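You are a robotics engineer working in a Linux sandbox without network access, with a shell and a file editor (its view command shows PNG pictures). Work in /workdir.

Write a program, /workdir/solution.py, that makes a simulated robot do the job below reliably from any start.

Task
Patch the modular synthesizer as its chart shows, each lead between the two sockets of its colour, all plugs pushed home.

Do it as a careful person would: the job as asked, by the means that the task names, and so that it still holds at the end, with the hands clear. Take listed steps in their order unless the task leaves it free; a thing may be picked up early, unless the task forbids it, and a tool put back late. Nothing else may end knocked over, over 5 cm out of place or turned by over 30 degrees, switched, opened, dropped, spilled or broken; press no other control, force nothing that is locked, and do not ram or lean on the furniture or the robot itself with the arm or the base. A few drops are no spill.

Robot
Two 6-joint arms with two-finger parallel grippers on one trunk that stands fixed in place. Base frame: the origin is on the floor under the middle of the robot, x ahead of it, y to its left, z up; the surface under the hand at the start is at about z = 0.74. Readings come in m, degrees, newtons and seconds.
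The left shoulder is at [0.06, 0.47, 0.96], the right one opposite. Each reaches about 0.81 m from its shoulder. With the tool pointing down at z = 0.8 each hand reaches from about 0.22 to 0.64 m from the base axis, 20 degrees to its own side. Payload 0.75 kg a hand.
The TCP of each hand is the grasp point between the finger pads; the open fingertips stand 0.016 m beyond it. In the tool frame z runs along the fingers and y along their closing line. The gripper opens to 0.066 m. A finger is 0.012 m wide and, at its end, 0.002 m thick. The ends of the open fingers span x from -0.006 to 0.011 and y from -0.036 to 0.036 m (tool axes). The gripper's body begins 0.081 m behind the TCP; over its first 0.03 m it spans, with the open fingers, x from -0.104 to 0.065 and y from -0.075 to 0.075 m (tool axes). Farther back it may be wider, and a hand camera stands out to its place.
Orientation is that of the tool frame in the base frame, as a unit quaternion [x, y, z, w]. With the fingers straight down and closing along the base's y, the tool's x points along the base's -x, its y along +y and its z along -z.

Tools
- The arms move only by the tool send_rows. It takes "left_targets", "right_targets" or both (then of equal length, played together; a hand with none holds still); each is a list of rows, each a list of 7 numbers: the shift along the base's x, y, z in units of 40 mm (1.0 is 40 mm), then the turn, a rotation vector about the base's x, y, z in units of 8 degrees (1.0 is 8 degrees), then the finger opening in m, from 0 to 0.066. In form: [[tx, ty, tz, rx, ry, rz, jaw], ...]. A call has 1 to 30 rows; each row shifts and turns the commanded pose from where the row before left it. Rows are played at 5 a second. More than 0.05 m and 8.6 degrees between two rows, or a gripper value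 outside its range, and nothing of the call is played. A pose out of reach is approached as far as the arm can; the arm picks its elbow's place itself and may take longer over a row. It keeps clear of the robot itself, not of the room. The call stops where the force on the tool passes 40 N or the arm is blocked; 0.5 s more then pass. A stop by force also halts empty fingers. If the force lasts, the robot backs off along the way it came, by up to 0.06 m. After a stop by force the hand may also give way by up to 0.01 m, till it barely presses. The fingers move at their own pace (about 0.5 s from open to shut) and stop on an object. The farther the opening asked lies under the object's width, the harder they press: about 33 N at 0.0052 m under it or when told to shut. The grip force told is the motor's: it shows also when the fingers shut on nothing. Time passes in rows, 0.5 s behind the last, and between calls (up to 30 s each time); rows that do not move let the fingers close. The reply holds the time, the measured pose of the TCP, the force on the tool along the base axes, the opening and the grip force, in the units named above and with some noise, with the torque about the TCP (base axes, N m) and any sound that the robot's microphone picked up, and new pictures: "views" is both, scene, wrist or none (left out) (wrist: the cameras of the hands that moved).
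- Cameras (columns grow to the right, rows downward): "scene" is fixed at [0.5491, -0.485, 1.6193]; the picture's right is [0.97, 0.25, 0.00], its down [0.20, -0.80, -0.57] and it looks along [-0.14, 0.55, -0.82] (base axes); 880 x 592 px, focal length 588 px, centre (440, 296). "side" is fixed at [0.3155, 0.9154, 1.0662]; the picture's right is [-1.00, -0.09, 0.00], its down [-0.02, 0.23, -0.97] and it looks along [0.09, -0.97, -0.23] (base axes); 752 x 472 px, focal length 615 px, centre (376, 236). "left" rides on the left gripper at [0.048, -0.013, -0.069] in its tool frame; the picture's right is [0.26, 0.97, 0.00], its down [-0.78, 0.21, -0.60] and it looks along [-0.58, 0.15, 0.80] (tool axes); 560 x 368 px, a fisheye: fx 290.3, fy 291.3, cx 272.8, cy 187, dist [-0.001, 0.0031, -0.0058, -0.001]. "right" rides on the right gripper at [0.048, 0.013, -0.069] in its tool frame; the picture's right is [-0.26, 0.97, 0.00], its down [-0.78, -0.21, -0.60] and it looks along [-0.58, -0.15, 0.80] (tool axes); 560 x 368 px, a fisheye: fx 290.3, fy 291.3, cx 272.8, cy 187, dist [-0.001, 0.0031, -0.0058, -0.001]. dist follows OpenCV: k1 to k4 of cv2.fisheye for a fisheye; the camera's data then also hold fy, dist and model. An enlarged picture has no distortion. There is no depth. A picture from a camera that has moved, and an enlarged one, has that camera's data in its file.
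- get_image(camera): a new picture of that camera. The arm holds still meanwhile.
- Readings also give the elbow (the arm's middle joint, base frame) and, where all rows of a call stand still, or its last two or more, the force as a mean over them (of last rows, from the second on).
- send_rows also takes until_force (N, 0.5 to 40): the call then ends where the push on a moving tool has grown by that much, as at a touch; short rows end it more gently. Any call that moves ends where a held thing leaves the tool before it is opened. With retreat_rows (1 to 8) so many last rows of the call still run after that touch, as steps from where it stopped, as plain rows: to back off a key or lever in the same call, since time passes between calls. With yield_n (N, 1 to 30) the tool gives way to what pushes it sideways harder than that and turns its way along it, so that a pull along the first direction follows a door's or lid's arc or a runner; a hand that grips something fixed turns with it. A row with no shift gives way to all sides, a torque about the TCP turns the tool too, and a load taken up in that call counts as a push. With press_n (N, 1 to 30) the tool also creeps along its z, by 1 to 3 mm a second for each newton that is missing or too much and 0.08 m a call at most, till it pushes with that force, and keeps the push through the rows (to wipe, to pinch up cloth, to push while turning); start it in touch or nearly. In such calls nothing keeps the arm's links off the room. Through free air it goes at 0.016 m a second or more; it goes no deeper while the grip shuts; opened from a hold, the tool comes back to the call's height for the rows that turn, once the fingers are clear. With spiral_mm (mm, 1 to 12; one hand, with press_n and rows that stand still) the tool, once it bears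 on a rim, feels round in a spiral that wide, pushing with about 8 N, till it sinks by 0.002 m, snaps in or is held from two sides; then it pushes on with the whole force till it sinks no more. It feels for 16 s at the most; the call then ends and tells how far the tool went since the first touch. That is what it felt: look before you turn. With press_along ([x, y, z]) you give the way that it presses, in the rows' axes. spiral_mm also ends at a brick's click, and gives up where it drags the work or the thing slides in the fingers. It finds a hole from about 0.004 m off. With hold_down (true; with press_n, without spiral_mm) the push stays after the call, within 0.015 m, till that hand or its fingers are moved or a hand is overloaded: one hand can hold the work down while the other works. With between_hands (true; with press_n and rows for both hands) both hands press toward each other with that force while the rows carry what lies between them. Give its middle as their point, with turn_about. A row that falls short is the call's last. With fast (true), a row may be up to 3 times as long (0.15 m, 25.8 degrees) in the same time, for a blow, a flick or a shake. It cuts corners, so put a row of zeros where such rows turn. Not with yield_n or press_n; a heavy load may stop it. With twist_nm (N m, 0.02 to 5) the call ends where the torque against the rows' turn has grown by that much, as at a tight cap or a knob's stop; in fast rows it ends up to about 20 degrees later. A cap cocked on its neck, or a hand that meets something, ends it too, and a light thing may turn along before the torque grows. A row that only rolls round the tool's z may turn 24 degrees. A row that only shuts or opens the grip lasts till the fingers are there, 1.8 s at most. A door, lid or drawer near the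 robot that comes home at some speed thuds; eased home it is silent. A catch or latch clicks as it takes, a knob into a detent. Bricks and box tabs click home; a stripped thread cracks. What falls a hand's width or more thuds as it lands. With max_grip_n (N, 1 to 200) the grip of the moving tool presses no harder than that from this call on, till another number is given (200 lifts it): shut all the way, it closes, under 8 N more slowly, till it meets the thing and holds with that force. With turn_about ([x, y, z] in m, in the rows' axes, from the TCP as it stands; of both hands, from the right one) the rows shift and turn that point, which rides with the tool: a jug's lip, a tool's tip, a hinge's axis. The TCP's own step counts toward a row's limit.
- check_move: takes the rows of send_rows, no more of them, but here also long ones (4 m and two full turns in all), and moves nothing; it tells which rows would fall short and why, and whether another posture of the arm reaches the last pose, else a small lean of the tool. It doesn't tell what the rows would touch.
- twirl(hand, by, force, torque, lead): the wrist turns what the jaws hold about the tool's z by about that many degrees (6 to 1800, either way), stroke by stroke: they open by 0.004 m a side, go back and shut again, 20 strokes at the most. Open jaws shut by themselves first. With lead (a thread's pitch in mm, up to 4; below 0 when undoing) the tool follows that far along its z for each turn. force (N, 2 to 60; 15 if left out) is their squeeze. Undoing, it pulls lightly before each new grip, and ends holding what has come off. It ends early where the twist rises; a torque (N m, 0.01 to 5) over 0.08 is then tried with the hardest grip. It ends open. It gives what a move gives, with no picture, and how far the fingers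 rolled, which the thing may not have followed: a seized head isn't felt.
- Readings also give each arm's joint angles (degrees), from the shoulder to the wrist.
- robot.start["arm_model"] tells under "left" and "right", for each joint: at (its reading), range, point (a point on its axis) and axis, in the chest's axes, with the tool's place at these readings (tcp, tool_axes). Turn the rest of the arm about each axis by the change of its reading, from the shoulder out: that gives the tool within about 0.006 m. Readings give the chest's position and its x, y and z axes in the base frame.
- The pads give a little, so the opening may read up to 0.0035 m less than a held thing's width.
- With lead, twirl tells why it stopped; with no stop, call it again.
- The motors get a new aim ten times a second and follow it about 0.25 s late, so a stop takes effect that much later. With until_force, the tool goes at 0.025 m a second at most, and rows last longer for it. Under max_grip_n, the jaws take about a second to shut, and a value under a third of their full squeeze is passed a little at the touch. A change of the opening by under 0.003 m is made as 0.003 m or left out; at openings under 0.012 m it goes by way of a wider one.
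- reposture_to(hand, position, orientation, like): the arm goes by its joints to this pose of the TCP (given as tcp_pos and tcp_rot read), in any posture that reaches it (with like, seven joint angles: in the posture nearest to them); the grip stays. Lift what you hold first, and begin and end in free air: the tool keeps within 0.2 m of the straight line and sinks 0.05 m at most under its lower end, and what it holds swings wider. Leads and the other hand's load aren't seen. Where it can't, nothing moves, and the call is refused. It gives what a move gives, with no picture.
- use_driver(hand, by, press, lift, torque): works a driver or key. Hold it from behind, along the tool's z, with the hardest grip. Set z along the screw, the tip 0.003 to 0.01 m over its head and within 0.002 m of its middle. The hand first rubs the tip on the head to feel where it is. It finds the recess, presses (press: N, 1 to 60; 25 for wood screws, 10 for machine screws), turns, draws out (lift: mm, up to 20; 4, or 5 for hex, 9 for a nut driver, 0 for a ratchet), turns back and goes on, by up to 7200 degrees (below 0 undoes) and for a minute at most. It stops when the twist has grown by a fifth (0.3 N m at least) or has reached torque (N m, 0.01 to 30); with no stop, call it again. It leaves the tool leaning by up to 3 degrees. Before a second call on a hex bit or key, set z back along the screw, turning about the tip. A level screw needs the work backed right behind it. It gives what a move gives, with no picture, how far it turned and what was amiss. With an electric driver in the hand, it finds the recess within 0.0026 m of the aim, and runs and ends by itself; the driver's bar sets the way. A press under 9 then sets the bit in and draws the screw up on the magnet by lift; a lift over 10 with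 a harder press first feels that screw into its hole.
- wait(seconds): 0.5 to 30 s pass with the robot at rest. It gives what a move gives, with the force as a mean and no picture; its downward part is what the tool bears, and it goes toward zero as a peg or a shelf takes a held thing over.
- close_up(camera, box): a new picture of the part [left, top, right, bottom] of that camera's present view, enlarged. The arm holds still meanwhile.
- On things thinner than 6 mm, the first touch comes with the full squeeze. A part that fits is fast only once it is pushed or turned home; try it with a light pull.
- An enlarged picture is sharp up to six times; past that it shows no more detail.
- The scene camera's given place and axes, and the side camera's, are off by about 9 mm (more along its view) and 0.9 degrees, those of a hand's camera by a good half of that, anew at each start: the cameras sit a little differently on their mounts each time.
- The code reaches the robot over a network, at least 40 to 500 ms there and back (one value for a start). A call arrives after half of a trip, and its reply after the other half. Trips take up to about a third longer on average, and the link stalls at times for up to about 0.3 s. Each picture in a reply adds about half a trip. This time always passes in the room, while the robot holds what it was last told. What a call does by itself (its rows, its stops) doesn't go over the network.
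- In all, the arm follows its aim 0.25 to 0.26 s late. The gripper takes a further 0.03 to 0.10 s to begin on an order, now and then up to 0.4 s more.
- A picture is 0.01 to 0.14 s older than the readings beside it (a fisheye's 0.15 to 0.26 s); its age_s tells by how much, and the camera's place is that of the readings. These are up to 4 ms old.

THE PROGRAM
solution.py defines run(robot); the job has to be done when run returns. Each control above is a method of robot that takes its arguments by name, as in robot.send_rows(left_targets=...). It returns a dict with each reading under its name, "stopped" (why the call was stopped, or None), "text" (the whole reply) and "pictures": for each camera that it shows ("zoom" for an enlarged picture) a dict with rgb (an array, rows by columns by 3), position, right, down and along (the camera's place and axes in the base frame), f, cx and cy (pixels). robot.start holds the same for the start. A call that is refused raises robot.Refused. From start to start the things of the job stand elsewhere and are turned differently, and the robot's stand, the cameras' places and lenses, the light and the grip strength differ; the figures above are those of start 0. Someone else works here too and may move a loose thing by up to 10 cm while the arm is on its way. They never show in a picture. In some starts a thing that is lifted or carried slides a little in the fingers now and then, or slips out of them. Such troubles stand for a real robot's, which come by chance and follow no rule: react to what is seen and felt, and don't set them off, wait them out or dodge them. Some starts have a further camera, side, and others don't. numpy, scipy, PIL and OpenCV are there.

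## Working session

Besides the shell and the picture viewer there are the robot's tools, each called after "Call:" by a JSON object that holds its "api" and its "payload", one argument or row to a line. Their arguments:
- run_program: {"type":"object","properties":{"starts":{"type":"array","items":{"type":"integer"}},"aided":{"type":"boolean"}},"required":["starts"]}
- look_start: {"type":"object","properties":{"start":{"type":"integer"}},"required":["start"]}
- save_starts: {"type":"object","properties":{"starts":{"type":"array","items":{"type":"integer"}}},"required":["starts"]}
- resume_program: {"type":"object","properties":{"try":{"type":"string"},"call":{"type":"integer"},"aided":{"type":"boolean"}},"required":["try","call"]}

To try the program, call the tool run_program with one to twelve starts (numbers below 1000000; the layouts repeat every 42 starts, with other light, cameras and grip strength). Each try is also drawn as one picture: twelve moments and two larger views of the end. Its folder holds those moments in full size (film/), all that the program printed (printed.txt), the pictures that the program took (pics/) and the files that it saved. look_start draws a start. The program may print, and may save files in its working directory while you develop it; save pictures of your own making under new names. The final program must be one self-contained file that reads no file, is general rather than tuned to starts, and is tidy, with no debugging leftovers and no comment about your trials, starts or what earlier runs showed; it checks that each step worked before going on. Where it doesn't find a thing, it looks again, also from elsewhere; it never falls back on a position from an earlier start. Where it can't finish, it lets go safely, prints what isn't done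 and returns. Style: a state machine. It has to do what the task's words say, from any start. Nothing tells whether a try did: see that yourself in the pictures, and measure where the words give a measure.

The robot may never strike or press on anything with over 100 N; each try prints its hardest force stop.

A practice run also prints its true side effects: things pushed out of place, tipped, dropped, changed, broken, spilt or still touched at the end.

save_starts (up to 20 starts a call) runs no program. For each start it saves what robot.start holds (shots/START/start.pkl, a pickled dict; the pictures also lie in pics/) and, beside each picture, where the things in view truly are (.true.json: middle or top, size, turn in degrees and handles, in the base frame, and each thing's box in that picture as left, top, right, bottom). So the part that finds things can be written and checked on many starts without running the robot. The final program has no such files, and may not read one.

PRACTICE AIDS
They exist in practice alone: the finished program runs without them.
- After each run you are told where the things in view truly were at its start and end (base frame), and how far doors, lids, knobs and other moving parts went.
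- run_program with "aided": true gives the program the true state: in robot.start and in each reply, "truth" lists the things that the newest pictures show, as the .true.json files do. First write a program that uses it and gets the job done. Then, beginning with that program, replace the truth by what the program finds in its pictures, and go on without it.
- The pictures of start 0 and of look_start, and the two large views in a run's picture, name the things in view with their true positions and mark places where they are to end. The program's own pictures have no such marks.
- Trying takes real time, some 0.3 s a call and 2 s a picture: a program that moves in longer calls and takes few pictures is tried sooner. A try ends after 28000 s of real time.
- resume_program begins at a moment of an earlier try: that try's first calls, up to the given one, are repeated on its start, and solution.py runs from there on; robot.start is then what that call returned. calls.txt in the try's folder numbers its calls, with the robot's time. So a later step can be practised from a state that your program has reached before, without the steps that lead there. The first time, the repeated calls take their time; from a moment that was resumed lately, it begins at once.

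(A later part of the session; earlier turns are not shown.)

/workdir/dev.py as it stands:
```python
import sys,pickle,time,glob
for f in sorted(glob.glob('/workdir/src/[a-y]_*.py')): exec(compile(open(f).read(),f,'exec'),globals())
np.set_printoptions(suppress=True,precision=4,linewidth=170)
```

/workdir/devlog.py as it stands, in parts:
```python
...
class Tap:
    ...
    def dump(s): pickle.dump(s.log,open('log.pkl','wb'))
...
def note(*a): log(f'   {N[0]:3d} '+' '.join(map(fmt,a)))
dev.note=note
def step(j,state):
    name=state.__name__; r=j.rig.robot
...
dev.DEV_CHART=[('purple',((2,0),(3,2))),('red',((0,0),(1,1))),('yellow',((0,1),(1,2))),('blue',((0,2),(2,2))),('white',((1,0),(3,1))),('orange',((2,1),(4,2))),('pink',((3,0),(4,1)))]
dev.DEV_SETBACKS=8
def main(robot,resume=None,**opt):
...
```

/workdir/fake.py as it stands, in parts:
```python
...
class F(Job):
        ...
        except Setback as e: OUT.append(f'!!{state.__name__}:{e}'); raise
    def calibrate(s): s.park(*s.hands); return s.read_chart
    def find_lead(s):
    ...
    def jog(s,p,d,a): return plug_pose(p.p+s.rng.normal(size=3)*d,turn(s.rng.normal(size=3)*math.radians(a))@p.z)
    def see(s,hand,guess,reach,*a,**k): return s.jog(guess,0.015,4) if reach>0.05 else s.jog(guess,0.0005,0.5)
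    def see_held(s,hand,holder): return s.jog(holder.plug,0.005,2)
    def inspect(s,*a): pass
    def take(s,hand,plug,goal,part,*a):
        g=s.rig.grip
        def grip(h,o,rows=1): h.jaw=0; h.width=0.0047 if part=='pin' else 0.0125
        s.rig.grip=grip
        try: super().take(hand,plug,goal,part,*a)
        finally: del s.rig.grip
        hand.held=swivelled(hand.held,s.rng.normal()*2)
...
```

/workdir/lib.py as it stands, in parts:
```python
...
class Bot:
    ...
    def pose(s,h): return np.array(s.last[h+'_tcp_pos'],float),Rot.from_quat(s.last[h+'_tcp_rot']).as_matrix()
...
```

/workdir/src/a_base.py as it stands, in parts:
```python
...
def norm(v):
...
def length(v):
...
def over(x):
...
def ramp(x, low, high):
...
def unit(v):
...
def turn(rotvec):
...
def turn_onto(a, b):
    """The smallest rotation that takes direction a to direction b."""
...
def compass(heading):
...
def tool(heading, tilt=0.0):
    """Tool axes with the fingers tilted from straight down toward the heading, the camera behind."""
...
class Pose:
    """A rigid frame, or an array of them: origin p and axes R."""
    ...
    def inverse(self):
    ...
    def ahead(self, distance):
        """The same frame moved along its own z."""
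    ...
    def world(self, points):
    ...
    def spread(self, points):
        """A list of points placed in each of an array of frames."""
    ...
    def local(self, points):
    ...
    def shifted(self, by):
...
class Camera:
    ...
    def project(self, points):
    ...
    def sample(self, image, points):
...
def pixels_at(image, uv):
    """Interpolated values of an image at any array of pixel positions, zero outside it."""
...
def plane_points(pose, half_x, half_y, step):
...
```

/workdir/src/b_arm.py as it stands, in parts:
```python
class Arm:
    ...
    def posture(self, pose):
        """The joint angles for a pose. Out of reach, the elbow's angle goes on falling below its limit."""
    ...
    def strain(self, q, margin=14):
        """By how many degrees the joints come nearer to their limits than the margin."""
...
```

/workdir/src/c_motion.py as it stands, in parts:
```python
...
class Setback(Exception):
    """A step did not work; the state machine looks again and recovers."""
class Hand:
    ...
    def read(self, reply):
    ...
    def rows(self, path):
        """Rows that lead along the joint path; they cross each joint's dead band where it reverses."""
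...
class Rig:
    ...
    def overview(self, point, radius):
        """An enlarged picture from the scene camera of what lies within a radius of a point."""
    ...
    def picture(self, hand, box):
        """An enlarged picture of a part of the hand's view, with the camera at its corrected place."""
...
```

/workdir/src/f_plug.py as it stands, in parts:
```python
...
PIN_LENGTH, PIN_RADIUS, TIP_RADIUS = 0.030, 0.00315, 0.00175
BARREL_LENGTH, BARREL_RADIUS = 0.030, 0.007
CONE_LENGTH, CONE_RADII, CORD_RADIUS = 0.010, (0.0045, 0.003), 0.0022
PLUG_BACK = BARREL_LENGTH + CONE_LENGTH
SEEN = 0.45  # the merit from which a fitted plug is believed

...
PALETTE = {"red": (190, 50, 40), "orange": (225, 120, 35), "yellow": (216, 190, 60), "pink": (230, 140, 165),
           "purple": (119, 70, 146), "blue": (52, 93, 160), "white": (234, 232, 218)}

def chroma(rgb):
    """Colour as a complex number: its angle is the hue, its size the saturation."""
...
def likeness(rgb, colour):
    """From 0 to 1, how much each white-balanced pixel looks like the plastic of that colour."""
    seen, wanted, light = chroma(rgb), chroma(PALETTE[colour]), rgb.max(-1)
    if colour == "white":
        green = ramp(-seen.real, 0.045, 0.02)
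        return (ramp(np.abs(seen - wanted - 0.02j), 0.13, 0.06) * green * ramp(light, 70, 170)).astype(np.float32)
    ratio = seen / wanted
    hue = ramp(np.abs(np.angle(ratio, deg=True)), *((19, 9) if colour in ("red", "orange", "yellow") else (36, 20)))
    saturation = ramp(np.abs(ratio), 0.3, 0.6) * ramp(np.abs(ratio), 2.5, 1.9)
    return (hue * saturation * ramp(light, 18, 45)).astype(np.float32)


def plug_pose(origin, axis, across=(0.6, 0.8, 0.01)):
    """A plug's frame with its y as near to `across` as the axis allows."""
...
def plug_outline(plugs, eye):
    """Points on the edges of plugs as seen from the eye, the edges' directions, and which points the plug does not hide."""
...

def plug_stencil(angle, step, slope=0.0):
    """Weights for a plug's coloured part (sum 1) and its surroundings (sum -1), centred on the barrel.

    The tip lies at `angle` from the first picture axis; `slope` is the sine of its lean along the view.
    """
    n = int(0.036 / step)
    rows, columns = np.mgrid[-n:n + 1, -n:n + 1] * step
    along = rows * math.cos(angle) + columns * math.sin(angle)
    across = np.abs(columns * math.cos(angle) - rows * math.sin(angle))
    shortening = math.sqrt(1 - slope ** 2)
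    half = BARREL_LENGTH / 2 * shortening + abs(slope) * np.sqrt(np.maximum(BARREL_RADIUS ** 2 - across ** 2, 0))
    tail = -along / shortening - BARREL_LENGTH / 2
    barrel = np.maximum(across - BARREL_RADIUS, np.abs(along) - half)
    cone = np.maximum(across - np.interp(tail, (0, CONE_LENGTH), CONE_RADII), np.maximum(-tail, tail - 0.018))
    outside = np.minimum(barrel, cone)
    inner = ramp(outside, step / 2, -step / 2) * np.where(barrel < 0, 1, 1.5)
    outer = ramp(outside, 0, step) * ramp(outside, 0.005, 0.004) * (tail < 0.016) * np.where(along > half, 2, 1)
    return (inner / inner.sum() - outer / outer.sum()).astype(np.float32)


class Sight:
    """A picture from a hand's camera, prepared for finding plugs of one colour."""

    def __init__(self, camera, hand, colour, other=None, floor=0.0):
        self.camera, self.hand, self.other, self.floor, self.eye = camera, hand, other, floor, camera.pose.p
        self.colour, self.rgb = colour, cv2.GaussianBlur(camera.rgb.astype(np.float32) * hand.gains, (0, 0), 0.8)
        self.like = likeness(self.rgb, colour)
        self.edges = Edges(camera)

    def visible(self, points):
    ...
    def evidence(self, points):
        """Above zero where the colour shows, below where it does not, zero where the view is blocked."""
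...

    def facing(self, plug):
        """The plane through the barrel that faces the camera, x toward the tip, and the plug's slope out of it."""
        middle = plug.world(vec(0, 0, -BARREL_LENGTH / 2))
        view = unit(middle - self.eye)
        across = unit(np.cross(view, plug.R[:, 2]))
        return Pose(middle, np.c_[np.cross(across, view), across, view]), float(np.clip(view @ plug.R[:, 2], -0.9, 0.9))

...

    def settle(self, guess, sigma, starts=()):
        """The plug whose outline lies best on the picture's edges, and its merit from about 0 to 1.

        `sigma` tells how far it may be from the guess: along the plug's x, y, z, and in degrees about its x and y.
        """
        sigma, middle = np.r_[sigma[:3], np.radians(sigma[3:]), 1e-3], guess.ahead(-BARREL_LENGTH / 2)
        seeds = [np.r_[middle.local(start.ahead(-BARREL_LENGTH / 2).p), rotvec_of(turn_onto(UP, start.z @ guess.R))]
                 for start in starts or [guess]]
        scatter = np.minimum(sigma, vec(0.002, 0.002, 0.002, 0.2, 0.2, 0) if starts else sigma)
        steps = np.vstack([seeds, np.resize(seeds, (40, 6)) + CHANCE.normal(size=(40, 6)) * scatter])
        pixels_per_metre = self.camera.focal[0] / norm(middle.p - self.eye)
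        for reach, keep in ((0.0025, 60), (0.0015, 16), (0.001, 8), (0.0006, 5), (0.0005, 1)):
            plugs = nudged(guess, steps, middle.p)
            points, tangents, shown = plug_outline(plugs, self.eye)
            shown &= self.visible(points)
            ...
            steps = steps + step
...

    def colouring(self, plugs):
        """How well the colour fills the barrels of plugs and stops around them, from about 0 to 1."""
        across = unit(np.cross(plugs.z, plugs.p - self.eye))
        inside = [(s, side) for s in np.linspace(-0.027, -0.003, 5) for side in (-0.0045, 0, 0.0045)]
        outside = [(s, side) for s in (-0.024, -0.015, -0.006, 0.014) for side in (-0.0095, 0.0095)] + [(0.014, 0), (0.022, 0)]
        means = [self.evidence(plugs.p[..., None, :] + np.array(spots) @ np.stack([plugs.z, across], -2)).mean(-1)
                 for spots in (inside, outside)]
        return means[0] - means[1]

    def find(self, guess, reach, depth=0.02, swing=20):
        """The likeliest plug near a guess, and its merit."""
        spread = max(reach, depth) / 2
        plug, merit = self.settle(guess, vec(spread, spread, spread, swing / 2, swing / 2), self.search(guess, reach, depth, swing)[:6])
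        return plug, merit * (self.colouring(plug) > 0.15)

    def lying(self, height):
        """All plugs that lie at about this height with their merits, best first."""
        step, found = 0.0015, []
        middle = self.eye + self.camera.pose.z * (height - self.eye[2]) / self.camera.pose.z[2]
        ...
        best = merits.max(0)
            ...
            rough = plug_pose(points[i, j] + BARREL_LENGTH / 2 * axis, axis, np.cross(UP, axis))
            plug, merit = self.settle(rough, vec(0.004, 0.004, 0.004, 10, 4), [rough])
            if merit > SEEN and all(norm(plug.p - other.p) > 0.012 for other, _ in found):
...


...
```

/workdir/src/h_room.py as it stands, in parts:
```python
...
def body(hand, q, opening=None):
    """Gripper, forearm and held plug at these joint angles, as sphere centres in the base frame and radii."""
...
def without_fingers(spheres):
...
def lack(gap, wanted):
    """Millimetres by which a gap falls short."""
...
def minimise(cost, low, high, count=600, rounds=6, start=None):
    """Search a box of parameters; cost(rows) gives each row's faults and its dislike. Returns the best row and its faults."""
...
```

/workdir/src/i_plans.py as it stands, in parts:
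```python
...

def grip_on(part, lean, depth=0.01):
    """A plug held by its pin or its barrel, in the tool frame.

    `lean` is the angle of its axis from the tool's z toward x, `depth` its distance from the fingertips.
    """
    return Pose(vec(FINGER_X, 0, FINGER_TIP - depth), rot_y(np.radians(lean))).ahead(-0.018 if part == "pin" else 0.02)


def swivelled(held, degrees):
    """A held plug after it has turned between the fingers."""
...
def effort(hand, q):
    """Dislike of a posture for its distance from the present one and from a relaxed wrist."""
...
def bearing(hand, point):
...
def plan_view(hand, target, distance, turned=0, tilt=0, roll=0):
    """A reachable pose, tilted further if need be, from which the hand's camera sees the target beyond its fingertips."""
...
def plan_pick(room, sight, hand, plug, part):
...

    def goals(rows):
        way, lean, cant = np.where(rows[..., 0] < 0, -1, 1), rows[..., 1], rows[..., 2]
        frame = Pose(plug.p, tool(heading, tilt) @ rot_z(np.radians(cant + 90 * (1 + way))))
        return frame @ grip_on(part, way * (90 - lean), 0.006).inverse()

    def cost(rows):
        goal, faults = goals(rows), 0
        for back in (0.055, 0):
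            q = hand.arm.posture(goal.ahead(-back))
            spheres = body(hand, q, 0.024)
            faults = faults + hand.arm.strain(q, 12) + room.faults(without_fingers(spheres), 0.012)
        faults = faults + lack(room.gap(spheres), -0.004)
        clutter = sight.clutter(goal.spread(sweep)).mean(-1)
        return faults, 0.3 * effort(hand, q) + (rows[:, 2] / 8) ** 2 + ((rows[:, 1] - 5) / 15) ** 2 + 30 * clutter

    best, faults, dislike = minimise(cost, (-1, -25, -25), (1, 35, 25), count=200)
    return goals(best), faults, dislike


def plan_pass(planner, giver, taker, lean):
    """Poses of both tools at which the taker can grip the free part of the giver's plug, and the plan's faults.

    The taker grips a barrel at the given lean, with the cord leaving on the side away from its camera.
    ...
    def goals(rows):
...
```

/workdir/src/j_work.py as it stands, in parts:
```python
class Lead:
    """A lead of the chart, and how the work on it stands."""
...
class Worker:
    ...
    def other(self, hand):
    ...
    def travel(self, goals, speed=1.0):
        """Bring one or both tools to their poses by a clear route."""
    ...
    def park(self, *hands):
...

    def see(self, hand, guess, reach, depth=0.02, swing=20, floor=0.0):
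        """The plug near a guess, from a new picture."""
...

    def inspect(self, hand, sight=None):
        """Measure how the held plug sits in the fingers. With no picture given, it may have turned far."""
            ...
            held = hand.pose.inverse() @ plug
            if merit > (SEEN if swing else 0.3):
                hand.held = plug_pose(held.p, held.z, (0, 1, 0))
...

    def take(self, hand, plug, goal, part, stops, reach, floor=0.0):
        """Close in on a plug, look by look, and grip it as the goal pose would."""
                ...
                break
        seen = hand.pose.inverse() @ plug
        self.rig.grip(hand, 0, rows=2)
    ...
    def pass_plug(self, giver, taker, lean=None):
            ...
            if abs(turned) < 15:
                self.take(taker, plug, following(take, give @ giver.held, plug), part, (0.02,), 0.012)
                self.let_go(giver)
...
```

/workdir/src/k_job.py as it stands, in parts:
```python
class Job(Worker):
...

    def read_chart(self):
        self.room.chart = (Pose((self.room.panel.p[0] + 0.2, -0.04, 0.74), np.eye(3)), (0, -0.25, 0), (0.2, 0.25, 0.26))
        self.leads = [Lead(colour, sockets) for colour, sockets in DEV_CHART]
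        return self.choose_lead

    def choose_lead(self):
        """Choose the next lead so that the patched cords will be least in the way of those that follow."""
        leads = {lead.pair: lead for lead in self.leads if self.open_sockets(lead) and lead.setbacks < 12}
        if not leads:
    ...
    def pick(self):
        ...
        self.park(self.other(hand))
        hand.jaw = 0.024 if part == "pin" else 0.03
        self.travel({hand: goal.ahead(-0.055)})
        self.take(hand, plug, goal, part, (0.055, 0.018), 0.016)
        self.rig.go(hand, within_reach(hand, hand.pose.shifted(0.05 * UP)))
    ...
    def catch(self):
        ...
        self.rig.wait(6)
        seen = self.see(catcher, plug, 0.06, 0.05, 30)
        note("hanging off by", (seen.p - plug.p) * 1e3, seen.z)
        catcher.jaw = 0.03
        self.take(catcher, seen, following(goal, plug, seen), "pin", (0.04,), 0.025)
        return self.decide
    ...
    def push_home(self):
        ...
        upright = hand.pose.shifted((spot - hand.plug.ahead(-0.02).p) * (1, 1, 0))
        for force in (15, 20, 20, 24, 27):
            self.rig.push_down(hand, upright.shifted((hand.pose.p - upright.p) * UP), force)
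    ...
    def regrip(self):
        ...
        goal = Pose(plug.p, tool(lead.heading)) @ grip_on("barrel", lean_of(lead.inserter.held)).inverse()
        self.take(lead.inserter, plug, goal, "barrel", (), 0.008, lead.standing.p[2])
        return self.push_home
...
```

```bash
cd /workdir
cat > evalset.py <<'E'
from dbg import *
def load(pattern):
    for f in sorted(glob.glob(f'runs/{pattern}/ov/*.pkl')):
        r=pickle.load(open(f,'rb')); r['tag']=f.split('/')[1].replace('start','')+':'+f[-7:-4]
        if r['calls']: yield r
def sight(r): return Sight(r['cam'],r['hand'],r['colour'],r['other'],r['floor'])
E
cat > t22.py <<'E'
from evalset import *
import collections
S=collections.defaultdict(list)
for r in load('025_*'):
    name,a,k,res=r['calls'][0]
    if name=='lying' : fits=[p for p,m in res if m>0.65]
    elif res[1]>0.5 or (r['colour']=='white' and name=='find' and norm(res[0].p-a[0].p)<0.008): fits=[res[0]]
    else: continue
    s=sight(r)
    for p in fits:
        across=unit(np.cross(p.z,p.p-s.eye)); P=np.array([p.p+u*p.z+v*across for u in np.linspace(-.027,-.003,7) for v in(-.004,0,.004)])
        P=P[s.visible(P)]
        if len(P)>8:
            c=s.camera.sample(s.rgb,P); m=np.median(c,0); S[r['colour']].append((chroma(m).real,chroma(m).imag,m.max(),s.camera.sample(s.like,P).mean()))
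for c,v in S.items():
    v=np.array(v); z=v[:,0]+1j*v[:,1]; w=chroma(PALETTE[c]); q=lambda x:np.round(np.percentile(x,(0,5,50,95,100)),3)
    print(c,len(v),'light',q(v[:,2]).astype(int),'like',q(v[:,3]), *(('re',q(v[:,0]),'im',q(v[:,1])) if c=='white' else ('hue',q(np.angle(z/w,deg=True)).astype(int),'sat',q(abs(z/w)),round(float(np.angle(w,deg=True))))))
print(chroma(TABLE_RGB),chroma(PALETTE['white']))
E
python t22.py
```

```text
red 34 light [ 36  41 115 274 277] like [0.638 0.784 1.    1.    1.   ] hue [-1 -1  0  2  3] sat [0.855 0.947 1.105 1.331 1.37 ] 30
blue 42 light [ 36  40  70 209 223] like [0.67  0.799 0.962 1.    1.   ] hue [0 0 2 5 6] sat [0.861 1.004 1.193 1.447 1.473] -115
yellow 38 light [ 50  52 209 293 326] like [0.926 0.937 1.    1.    1.   ] hue [-5 -5 -3  5  6] sat [1.254 1.258 1.375 1.542 1.551] 80
orange 73 light [ 43  48 168 282 358] like [0.806 0.897 1.    1.    1.   ] hue [-8 -5 -2 -1  1] sat [0.828 0.905 1.128 1.261 1.322] 53
white 95 light [ 61  89 178 264 277] like [0.125 0.247 0.872 1.    1.   ] re [-0.039  0.004  0.016  0.022  0.024] im [0.025 0.032 0.041 0.051 0.056]
purple 42 light [ 35  42 105 192 207] like [0.577 0.593 1.    1.    1.   ] hue [-6 -4 -1  4  8] sat [0.613 0.648 1.164 1.244 1.353] -46
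pink 47 light [ 67  72 197 273 279] like [0.987 0.999 1.    1.    1.   ] hue [ 0  1  3  9 11] sat [0.924 1.082 1.247 1.387 1.409] 13
(-0.057591625+0.04450262j) (0.0028735632+0.021551725j)
```

```bash
cd /workdir && python - <<'E'
p='src/f_plug.py'; s=open(p).read()
s=s.replace('"white": (234, 232, 218)','"white": (234, 224, 203)')
s=s.replace('''        green = ramp(-seen.real, 0.045, 0.02)
        return (ramp(np.abs(seen - wanted - 0.02j), 0.13, 0.06) * green * ramp(light, 70, 170)).astype(np.float32)
''','''        return (ramp(np.abs(seen - wanted), 0.065, 0.03) * ramp(light, 40, 110)).astype(np.float32)
''')
a,b=s.index("def plug_stencil("),s.index("class Sight:")
s=s[:a]+'''def plug_stencil(plug, eye, plane):
    """How a plug shows on a map of that plane: its colour (sum 1) against its surroundings (sum -1), and its edges' directions."""
    def cells(points):
        start, ends = plane.local(eye), plane.local(points)
        return (start + (ends - start) * start[2] / (start[2] - ends[..., 2:]))[..., :2] / MAP_STEP + STENCIL_HALF

    def shape(*rims):
        corners = cells(plug.world([radius * compass(angle) + s * UP for s, radius in rims for angle in range(0, 360, 30)]))
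        hull = cv2.convexHull(np.round(8 * corners[:, ::-1]).astype(np.int32))
        return cv2.fillConvexPoly(np.zeros((2 * STENCIL_HALF + 1,) * 2, np.float32), hull, 1, shift=3)

    barrel = shape((0, BARREL_RADIUS - 0.001), (-BARREL_LENGTH, BARREL_RADIUS - 0.001))
    cord = shape((-BARREL_LENGTH, CONE_RADII[0]), (-PLUG_BACK - 0.006, CORD_RADIUS))
    rest = 1 - cv2.dilate(np.maximum(barrel, cord), np.ones((3, 3)))
    around = shape((0.004, BARREL_RADIUS + 0.004), (-PLUG_BACK, BARREL_RADIUS + 0.003)) * rest
    pin = shape((0, PIN_RADIUS - 0.001), (PIN_LENGTH, PIN_RADIUS - 0.001)) * rest
    colour = sum(weight * mask / (mask.sum() + 1) for weight, mask in ((0.8, barrel), (0.2, cord), (-0.65, around), (-0.35, pin)))
    points, tangents, shown = plug_outline(plug, eye)
    places, along = cells(points[shown]), cells(points[shown] + 1e-4 * tangents[shown]) - cells(points[shown])
    edges = np.zeros(colour.shape, np.complex64)
    np.add.at(edges, tuple(np.clip(np.round(places).astype(int), 0, 2 * STENCIL_HALF).T), -(unit(along) @ (1, 1j)) ** 2 / 65)
    return np.dstack([colour, edges.real, edges.imag]).astype(np.float32)


'''+s[b:]
s=s.replace("SEEN = 0.45","MAP_STEP, STENCIL_HALF = 0.001, 46\nSEEN = 0.45")
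a,b=s.index("    def facing("),s.index("    def settle(")
s=s[:a]+'''    def map_of(self, plane, reach):
        """The points of a plane within reach of its origin, and the colour and edge directions there and a stencil beyond."""
        points = plane_points(plane, *[reach + STENCIL_HALF * MAP_STEP] * 2, MAP_STEP)
        uv, shown = self.camera.project(points), self.visible(points)
        blur = 0.5 * MAP_STEP * self.camera.focal[0] / norm(plane.p - self.eye)
        image = pixels_at(cv2.GaussianBlur(np.sqrt(self.rgb + 6), (0, 0), blur), uv)
        squares = (((cv2.Sobel(image, -1, 0, 1) + 1j * cv2.Sobel(image, -1, 1, 0)) / 8) ** 2).mean(2)
        edges = squares / (np.abs(squares) + 0.03) * cv2.erode(shown.astype(np.uint8), np.ones((3, 3)))
        layers = np.dstack([(pixels_at(self.like, uv) - 0.4) * shown, edges.real, edges.imag]).astype(np.float32)
        return points[STENCIL_HALF:-STENCIL_HALF, STENCIL_HALF:-STENCIL_HALF], layers

    def search(self, guess, reach, depth, swing):
        """Rough poses of plugs near a guess, best first: `reach` across the view, `depth` along it, `swing` in degrees."""
        middle = guess.ahead(-BARREL_LENGTH / 2).p
        plane, found = plug_pose(middle, middle - self.eye, guess.z), []
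        angles = np.linspace(-swing, swing, 1 + 2 * math.ceil(swing / 5))
        plugs = [Pose(middle, turn(math.radians(angle) * plane.z) @ guess.R).ahead(BARREL_LENGTH / 2) for angle in angles]
        stencils = [plug_stencil(plug, self.eye, plane) for plug in plugs]
        span = math.log(1 + depth / norm(middle - self.eye))
        for scale in np.linspace(-span, span, 1 + 2 * math.ceil(span / 0.11)):
            layer = Pose(self.eye + math.exp(scale) * (middle - self.eye), plane.R)
            points, layers = self.map_of(layer, reach)
            stray = 0.1 * np.sum((points - layer.p) ** 2, -1) / reach ** 2 + 0.04 * (scale / span) ** 2
            for angle, plug, stencil in zip(angles, plugs, stencils):
                merit = cv2.matchTemplate(layers, stencil, cv2.TM_CCORR) - stray - 0.04 * (angle / swing) ** 2
                spot = points[np.unravel_index(merit.argmax(), merit.shape)]
                found.append((merit.max(), Pose(spot, turn_onto(plane.z, unit(spot - self.eye)) @ plug.R).ahead(BARREL_LENGTH / 2)))
        poses = []
        for _, plug in sorted(found, key=lambda entry: -entry[0]):
            if len(poses) < 10 and sum(norm(np.cross(plug.p - other.p, unit(other.p - self.eye))) < 0.008 for other in poses) < 4:
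                poses.append(plug)
        return poses

'''+s[b:]
a,b=s.index("    def colouring("),s.index("    def find(")
s=s[:a]+'''    def colouring(self, plugs):
        """How well the colour fills the barrels of plugs, and stops beside them and at their pins; from about 0 to 1."""
        across = unit(np.cross(plugs.z, plugs.p - self.eye))
        inside = [(s, side) for s in np.linspace(-0.027, -0.003, 5) for side in (-0.0045, 0, 0.0045)]
        beside = [(s, side) for s in (-0.024, -0.015, -0.006) for side in (-0.0095, 0.0095)]
        pin = [(s, side) for s in (0.008, 0.015, 0.022) for side in (-0.0015, 0.0015)]
        return sum(weight * self.evidence(plugs.p[..., None, :] + np.array(spots) @ np.stack([plugs.z, across], -2)).mean(-1)
                   for weight, spots in ((1, inside), (-0.6, beside), (-0.4, pin)))

'''+s[b:]
s=s.replace("self.search(guess, reach, depth, swing)[:6])","self.search(guess, reach, depth, swing))")
a,b=s.index("        step, found = 0.0015, []"),s.index("            plug, merit = self.settle(rough")
s=s[:a]+'''        plane, found = Pose(self.eye + self.camera.pose.z * (height - self.eye[2]) / self.camera.pose.z[2], np.eye(3)), []
        points, layers = self.map_of(plane, 0.22)
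        plugs = [plug_pose(plane.p, compass(angle), compass(angle + 90)).ahead(BARREL_LENGTH / 2) for angle in range(0, 360, 8)]
        merits = np.array([cv2.matchTemplate(layers, plug_stencil(plug, plane.p + UP, plane), cv2.TM_CCORR) for plug in plugs])
        best = merits.max(0)
        tops = np.argwhere((best > 0.6) & (best == cv2.dilate(best, np.ones((15, 15)))))
        for i, j in sorted(tops, key=lambda top: -best[tuple(top)])[:6]:
            rough = plugs[merits[:, i, j].argmax()].shifted(points[i, j] - plane.p)
'''+s[b:]
open(p,'w').write(s)
E
cat > t23.py <<'E'
from evalset import *
import collections
out=[]; T=collections.defaultdict(list)
for r in load(sys.argv[1]):
    name,a,k,res=r['calls'][0]
    if name=='settle' or (r['colour']!='white' and int(r['tag'][-3:])%3): continue
    s=sight(r); t=time.time(); new=getattr(s,name)(*a,**k); T[name].append(time.time()-t)
    if name=='lying': print(r['tag'],r['colour'],[round(m,2) for p,m in res],[round(m,2) for p,m in new]); continue
    p,m=new; c=s.colouring(p)
    # a search where no plug is
    side=unit(np.cross(p.z,p.p-s.eye)); f=[s.find(p.shifted(k*side*0.024),0.01,0.012,20) for k in(1,-1)]
    out.append((r['tag'],r['colour'],res[1],m,c,norm(p.p-res[0].p)*1e3,max(x[1] for x in f),p))
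pickle.dump(out,open('v/eval.pkl','wb')); print({k:round(np.mean(v),2) for k,v in T.items()})
for col in PALETTE:
    v=np.array([o[2:7] for o in out if o[1]==col]); q=lambda x:np.round(np.percentile(x,(0,10,50,90,100)),2)
    if len(v): print(col,len(v),'old',q(v[:,0]),'new',q(v[:,1]),'false',q(v[:,4]))
print([(o[0],o[1][0],round(o[2],2),round(o[3],2),round(o[5])) for o in out if o[3]<0.55 or o[5]>2.5])
E
OMP_NUM_THREADS=1 python t23.py '025_*'
```

```text
025_0:003 yellow [] []
025_0:006 pink [0.64, 0.61] [0.62, 0.57]
025_0:007 white [] []
025_0:009 yellow [1.0] []
025_0:011 white [0.84, 0.83] [0.71, 0.7, 0.46]
025_0:045 yellow [] []
025_0:084 red [0.83, 0.77, 0.47] [0.84, 0.77]
025_0:132 yellow [1.03] []
025_0:177 pink [0.75, 0.74] [0.75, 0.74]
025_1:003 yellow [0.51, 0.5] []
025_1:006 pink [0.6, 0.58] [0.6, 0.59]
025_1:007 white [] []
025_1:009 white [0.81, 0.79, 0.51, 0.48] [0.67, 0.67]
025_2:003 blue [0.77, 0.64] [0.76]
025_2:004 white [] []
025_2:006 pink [0.78, 0.76, 0.52] [0.78, 0.77, 0.51, 0.51]
025_2:039 red [] []
025_2:042 white [] []
025_2:045 orange [0.84, 0.69] [0.84, 0.69, 0.51]
025_2:046 white [0.83, 0.79] [0.76, 0.73]
025_2:051 red [] []
025_2:053 white [0.76, 0.73] [0.69, 0.67]
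025_2:060 pink [0.92, 0.89] [0.91, 0.9]
025_2:066 white [0.74, 0.72, 0.53] [0.65, 0.64]
025_2:072 yellow [] []
025_2:081 yellow [] []
025_2:082 white [0.76, 0.75] [0.69, 0.68, 0.5]
025_2:087 red [] []
025_3:003 yellow [] []
025_3:006 pink [0.59, 0.54, 0.5] [0.59, 0.55, 0.46]
025_3:007 white [] []
025_3:009 yellow [] []
025_3:011 white [0.77, 0.76] [0.67, 0.67, 0.46]
{'lying': np.float64(2.65), 'find': np.float64(0.25)}
red 6 old [0.84 0.87 1.02 1.22 1.24] new [0.82 0.86 1.03 1.22 1.24] false [0.   0.   0.07 0.18 0.2 ]
orange 13 old [0.81 0.87 1.04 1.22 1.28] new [0.82 0.89 1.03 1.24 1.28] false [-0.06  0.    0.06  1.    1.1 ]
yellow 5 old [0.91 0.93 0.98 1.16 1.28] new [0.89 0.9  0.95 1.15 1.28] false [0.   0.   0.   0.49 0.64]
pink 6 old [0.75 0.75 0.95 1.07 1.12] new [0.69 0.74 0.92 1.07 1.12] false [0.   0.   0.12 0.29 0.35]
purple 10 old [0.72 0.81 0.86 0.99 1.08] new [0.74 0.8  0.85 0.99 1.1 ] false [0.   0.   0.   0.18 0.79]
blue 8 old [0.69 0.78 0.94 1.1  1.16] new [0.71 0.79 0.92 1.06 1.16] false [0.   0.   0.   0.15 0.27]
white 68 old [0.   0.25 0.64 0.96 1.29] new [0.25 0.45 0.67 0.99 1.29] false [-0.01  0.    0.16  0.4   0.79]
[('025_1:014', 'w', np.float64(0.48), np.float64(0.45), 0), ('025_1:015', 'w', np.float64(0.3), np.float64(0.34), 0), ('025_1:018', 'w', np.float64(0.54), np.float64(0.5), 0), ('025_1:019', 'w', np.float64(0.0), np.float64(0.49), 0), ('025_1:023', 'w', np.float64(0.0), np.float64(0.54), 0), ('025_1:027', 'w', np.float64(0.39), np.float64(0.53), 0), ('025_1:031', 'w', np.float64(0.39), np.float64(0.52), 0), ('025_1:040', 'w', np.float64(0.4), np.float64(0.88), 55), ('025_1:042', 'w', np.float64(0.42), np.float64(0.65), 52), ('025_1:044', 'w', np.float64(0.44), np.float64(0.67), 55), ('025_1:046', 'w', np.float64(0.43), np.float64(0.67), 56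), ('025_2:049', 'w', np.float64(0.28), np.float64(0.48), 0), ('025_2:056', 'w', np.float64(0.0), np.float64(0.49), 0), ('025_2:069', 'w', np.float64(0.34), np.float64(0.52), 0), ('025_3:016', 'w', np.float64(0.52), np.float64(0.5), 0), ('025_3:017', 'w', np.float64(0.0), np.float64(0.33), 0), ('025_3:021', 'w', np.float64(0.27), np.float64(0.45), 0), ('025_3:025', 'w', np.float64(0.34), np.float64(0.44), 0), ('025_3:029', 'w', np.float64(0.24), np.float64(0.41), 0), ('025_3:033', 'w', np.float64(0.29), np.float64(0.42), 0), ('025_3:037', 'w', np.float64(0.21), np.float64(0.36), 0), ('025_3:041', 'w', np.float64(0.25), np.float64(0.46), 0), ('025_3:050', 'w', np.float64(0.0), np.float64(0.25), 2)]
```

```bash
cd /workdir && python - <<'E'
p='src/f_plug.py'; s=open(p).read()
s=s.replace('''self.map_of(plane, 0.22)
''','''self.map_of(plane, 0.24)
        points, layers = points[::2, ::2], cv2.pyrDown(layers)
''')
s=s.replace("plug_stencil(plug, plane.p + UP, plane), cv2.TM_CCORR) for plug in plugs])","4 * cv2.pyrDown(plug_stencil(plug, plane.p + UP, plane)), cv2.TM_CCORR)\n                           for plug in plugs])")
s=s.replace("(best > 0.6) & (best == cv2.dilate(best, np.ones((15, 15))))","(best > 0.45) & (best == cv2.dilate(best, np.ones((9, 9))))")
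s=s.replace("SEEN = 0.45  # the merit from which a fitted plug is believed","SEEN, GLIMPSED = 0.45, 0.3  # the merits from which a fitted plug is believed anywhere, and where it is known to be")
s=s.replace("merit * (self.colouring(plug) > 0.15)","merit * (self.colouring(plug) > 0.05)")
open(p,'w').write(s)

p='src/i_plans.py'; s=open(p).read()
s=s.replace('''def grip_on(part, lean, depth=0.01):
    """A plug held by its pin or its barrel, in the tool frame.

    `lean` is the angle of its axis from the tool's z toward x, `depth` its distance from the fingertips.
    """
    return Pose(vec(FINGER_X, 0, FINGER_TIP - depth), rot_y(np.radians(lean))).ahead(-0.018 if part == "pin" else 0.02)
''','''def grip_on(part, lean):
    """A plug held by its pin or its barrel, in the tool frame; `lean` is the angle of its axis from the tool's z toward x."""
    depth = 0.007 + (part == "barrel") * 0.003 * np.cos(np.radians(lean))
    return Pose(vec(FINGER_X, 0, FINGER_TIP), np.eye(3)).ahead(-depth) @ Pose(np.zeros(3), rot_y(np.radians(lean))).ahead(
        -0.018 if part == "pin" else 0.02)


def off_the_ground(goal, plug, part):
    """A tool's goal at a lying plug, drawn back so that the fingertips stay above what the plug lies on."""
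    corners = [(FINGER_X + x, y * (PICK_OPENING[part] / 2 + 0.001), FINGER_TIP) for x in (-0.006, 0.006) for y in (-1, 1)]
    ground = min(plug.ahead(-BARREL_LENGTH / 2).p[2] - BARREL_RADIUS, plug.ahead(PIN_LENGTH).p[2] - TIP_RADIUS)
    return goal.ahead(-over(ground + 0.0005 - goal.spread(np.array(corners))[..., 2].min(-1)) / np.maximum(-goal.z[..., 2], 0.3))
''')
s=s.replace("LEANS = ",'PICK_OPENING = {"pin": 0.018, "barrel": 0.025}\nLEANS = ')
a,b=s.index("    def goals(rows):\n        way, lean, cant"),s.index("def plan_pass(")
s=s[:a]+'''    def goals(rows):
        way, lean, cant = np.where(rows[..., 0] < 0, -1, 1), rows[..., 1], rows[..., 2]
        frame = Pose(plug.p, tool(heading, tilt) @ rot_z(np.radians(cant + 90 * (1 + way))))
        return frame @ grip_on(part, way * (90 - lean)).inverse()

    def cost(rows):
        deep = goals(rows)
        goal, faults = off_the_ground(deep, plug, part), 0
        for back in (0.055, 0):
            q = hand.arm.posture(goal.ahead(-back))
            spheres = body(hand, q, PICK_OPENING[part])
            faults = faults + hand.arm.strain(q, 12) + room.faults(without_fingers(spheres), 0.012)
        shallowness = 1000 * length(goal.p - deep.p)
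        faults = faults + lack(room.gap(spheres), -0.003) + 4 * over(shallowness - 4)
        clutter = sight.clutter(goal.spread(sweep)).mean(-1)
        return faults, 0.3 * effort(hand, q) + 0.5 * shallowness + (rows[:, 2] / 15) ** 2 + ((rows[:, 1] - 5) / 20) ** 2 + 30 * clutter

    best, faults, dislike = minimise(cost, (-1, -35, -30), (1, 45, 30), count=200)
    return goals(best), faults, dislike


'''+s[b:]
open(p,'w').write(s)

p='src/j_work.py'; s=open(p).read()
a,b=s.index("    def see(self"),s.index("    def inspect(")
s=s[:a]+'''    def see(self, hand, guess, reach, depth, swing=20):
        """The likeliest plug near a guess and its merit, from a new picture."""
        return self.sight(hand, guess.ahead(-BARREL_LENGTH / 2).p, reach + 0.035).find(guess, reach, depth, swing)

    def see_held(self, hand, holder):
        """The plug in the other hand, however it has turned there."""
        sight, found = self.sight(hand, holder.plug.ahead(-0.005).p, 0.07), []
        for swing in (0, 35, -35, 70, -70, 100, -100):
            plug, merit = sight.find(holder.pose @ swivelled(holder.held, swing), 0.022, 0.025, 25)
            found.append((merit - 0.1 * (swing != 0), plug))
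            if merit > SEEN:
                break
        merit, plug = max(found, key=lambda entry: entry[0])
        if merit < GLIMPSED:
            raise Setback(f"the plug in the {holder.name} hand cannot be seen")
        return plug

'''+s[b:]
s=s.replace("if merit > (SEEN if swing else 0.3):","if merit > (SEEN if swing else GLIMPSED):")
a,b=s.index("    def take(self"),s.index("        seen = hand.pose.inverse() @ plug")
s=s[:a]+'''    def take(self, hand, plug, goal, part, stops, lying=False):
        """Close in on a plug, look by look, and grip it as the goal pose would."""
        grip = goal.inverse() @ plug

        def aim():
            return off_the_ground(goal, plug, part) if lying else goal

        for back in (*stops, 0, 0, 0):
            self.rig.go(hand, aim().ahead(-back))
            seen, merit = self.see(hand, plug, 0.01 + back / 4, 0.012 + back / 5)
            if merit < SEEN and back > 0.03:
                raise Setback(f"the {self.lead.colour} plug is not where it was expected")
            if merit > GLIMPSED:
                axes = turn_onto(goal.R @ grip.z, seen.z) @ goal.R if back else goal.R
                spot = 0.018 if part == "pin" else -0.02
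                plug, goal = seen, Pose(seen.ahead(spot).p - axes @ grip.ahead(spot).p, axes)
            miss = np.abs(aim().local(hand.pose.p))
            note("take", back * 1e3, aim().local(hand.pose.p) * 1e3, f"{merit:.2f}")
            if back == 0 and np.all(miss < (0.002, 0.003, 0.0018)):
                break
        else:
            self.rig.go(hand, hand.pose)
            if np.any(miss > (0.005, 0.006, 0.004)):
                raise Setback(f"the {hand.name} hand does not get at the {part}")
'''+s[b:]
s=s.replace('part, (0.02,), 0.012)','part, (0.02,))')
s=s.replace('''spot = 0.018 if part == "pin" else -0.02
                plug, goal = seen, Pose(seen.ahead(spot).p - axes @ grip.ahead(spot).p, axes)''','''plug, goal = seen, Pose(seen.ahead(GRIP_SPOT[part]).p - axes @ grip.ahead(GRIP_SPOT[part]).p, axes)''')
open(p,'w').write(s)

p='src/i_plans.py'; s=open(p).read()
s=s.replace('''    return Pose(vec(FINGER_X, 0, FINGER_TIP), np.eye(3)).ahead(-depth) @ Pose(np.zeros(3), rot_y(np.radians(lean))).ahead(
        -0.018 if part == "pin" else 0.02)''','''    return Pose(vec(FINGER_X, 0, FINGER_TIP) - np.multiply.outer(depth, UP), rot_y(np.radians(lean))).ahead(-GRIP_SPOT[part])''')
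s=s.replace('PICK_OPENING = {','GRIP_SPOT = {"pin": 0.018, "barrel": -0.02}  # along the plug\nPICK_OPENING = {')
open(p,'w').write(s)

p='src/k_job.py'; s=open(p).read()
s=s.replace('''hand.jaw = 0.024 if part == "pin" else 0.03''','hand.jaw = PICK_OPENING[part]')
s=s.replace("(0.055, 0.018), 0.016)","(0.055, 0.02), lying=True)")
s=s.replace('''        seen = self.see(catcher, plug, 0.06, 0.05, 30)
''','''        seen, merit = self.see(catcher, plug, 0.07, 0.06, 30)
        if merit < SEEN:
            raise Setback("the hanging plug cannot be seen")
''')
s=s.replace('"pin", (0.04,), 0.025)','"pin", (0.04,))')
s=s.replace('''"barrel", (), 0.008, lead.standing.p[2])''','''"barrel", ())''')
s=s.replace("(15, 20, 20, 24, 27)","(16, 21, 24, 27, 30, 30)")
s=s.replace('''    def read_chart(self):
''','''    def read_chart(self):
        for k, hand in enumerate(self.hands):
            target = self.room.panel.p + (0.27, 0, 0.06)
            self.travel({hand: plan_view(hand, target, 0.38, (0.6 - 0.2 * k) * -bearing(hand, target), 40)})
            keep(f"chart{k}", (self.rig.picture(hand, (60, 0, 500, 300)), hand.gains, hand.pose, self.room.panel))
            self.park(hand)
        keep("chart2", (self.rig.overview(target, 0.3), None, None, self.room.panel))
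''')
open(p,'w').write(s)

p='devlog.py'; s=open(p).read()
s=s.replace("dev.note=note","dev.note=note\ndev.keep=lambda name,obj: pickle.dump(obj,open(name+'.pkl','wb'))")
s=s.replace("DEV_SETBACKS=8","DEV_SETBACKS=14")
open(p,'w').write(s)
p='fake.py'; s=open(p).read()
s=s.replace("return s.jog(guess,0.015,4) if reach>0.05 else s.jog(guess,0.0005,0.5)","return (s.jog(guess,0.015,4) if reach>0.05 else s.jog(guess,0.0005,0.5)),1")
s=s.replace("def take(s,hand,plug,goal,part,*a):","def take(s,hand,plug,goal,part,*a,**k):").replace("goal,part,*a)\n        finally","goal,part,*a,**k)\n        finally")
s=s.replace("s.park(*s.hands); return s.read_chart","""
        s.park(*s.hands); s.leads=[Lead(*e) for e in dev.DEV_CHART]
        s.room.chart=(Pose((s.room.panel.p[0]+0.2,-0.04,0.74),np.eye(3)),(0,-0.25,0),(0.2,0.25,0.26)); return s.choose_lead""")
open(p,'w').write(s)
E
sed -i 's/if name==.settle. or/if name!="lying" or/' t23.py; (OMP_NUM_THREADS=1 python t23.py '025_*[12]' | head -24 | tr '\n' ';') & OMP_NUM_THREADS=1 python fake.py 1 2 v; wait
```

```text
025_1:003 yellow [0.51, 0.5] [0.52];025_1:006 pink [0.6, 0.58] [0.61, 0.59];025_1:007 white [] [];025_1:009 white [0.81, 0.79, 0.51, 0.48] [0.68, 0.67];025_2:003 blue [0.77, 0.64] [0.77, 0.61];025_2:004 white [] [];025_2:006 pink [0.78, 0.76, 0.52] [0.78, 0.77, 0.52, 0.51];025_2:039 red [] [];025_2:042 white [] [];025_2:045 orange [0.84, 0.69] [0.84, 0.69, 0.49];025_2:046 white [0.83, 0.79] [0.76, 0.73];025_2:051 red [] [];025_2:053 white [0.76, 0.73] [0.69, 0.66];025_2:060 pink [0.92, 0.89] [0.92, 0.89];025_2:066 white [0.74, 0.72, 0.53] [0.65, 0.63];025_2:072 yellow [] [];025_2:081 yellow [] [];025_2:082 white [0.76, 0.75] [0.69, 0.68, 0.5];025_2:087 red [] [];{'lying': np.float64(1.18)};[];1 [0.43 0.03] 14 92s 
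   white rpin>l 31@-58 10@-50 
   purple lpin>r 20@95 32@55 
   pink lpin>r 30@94 41@44 
   orange rpin>l 21@-46 42@-4 
   red lbarrel>l !!hand_over:the left hand cannot reach its aim catch:2 00@-63 11@-33 
   yellow rpin>l 12@-60 01@-77 
   blue lbarrel>l 22@-2 02@-81
```

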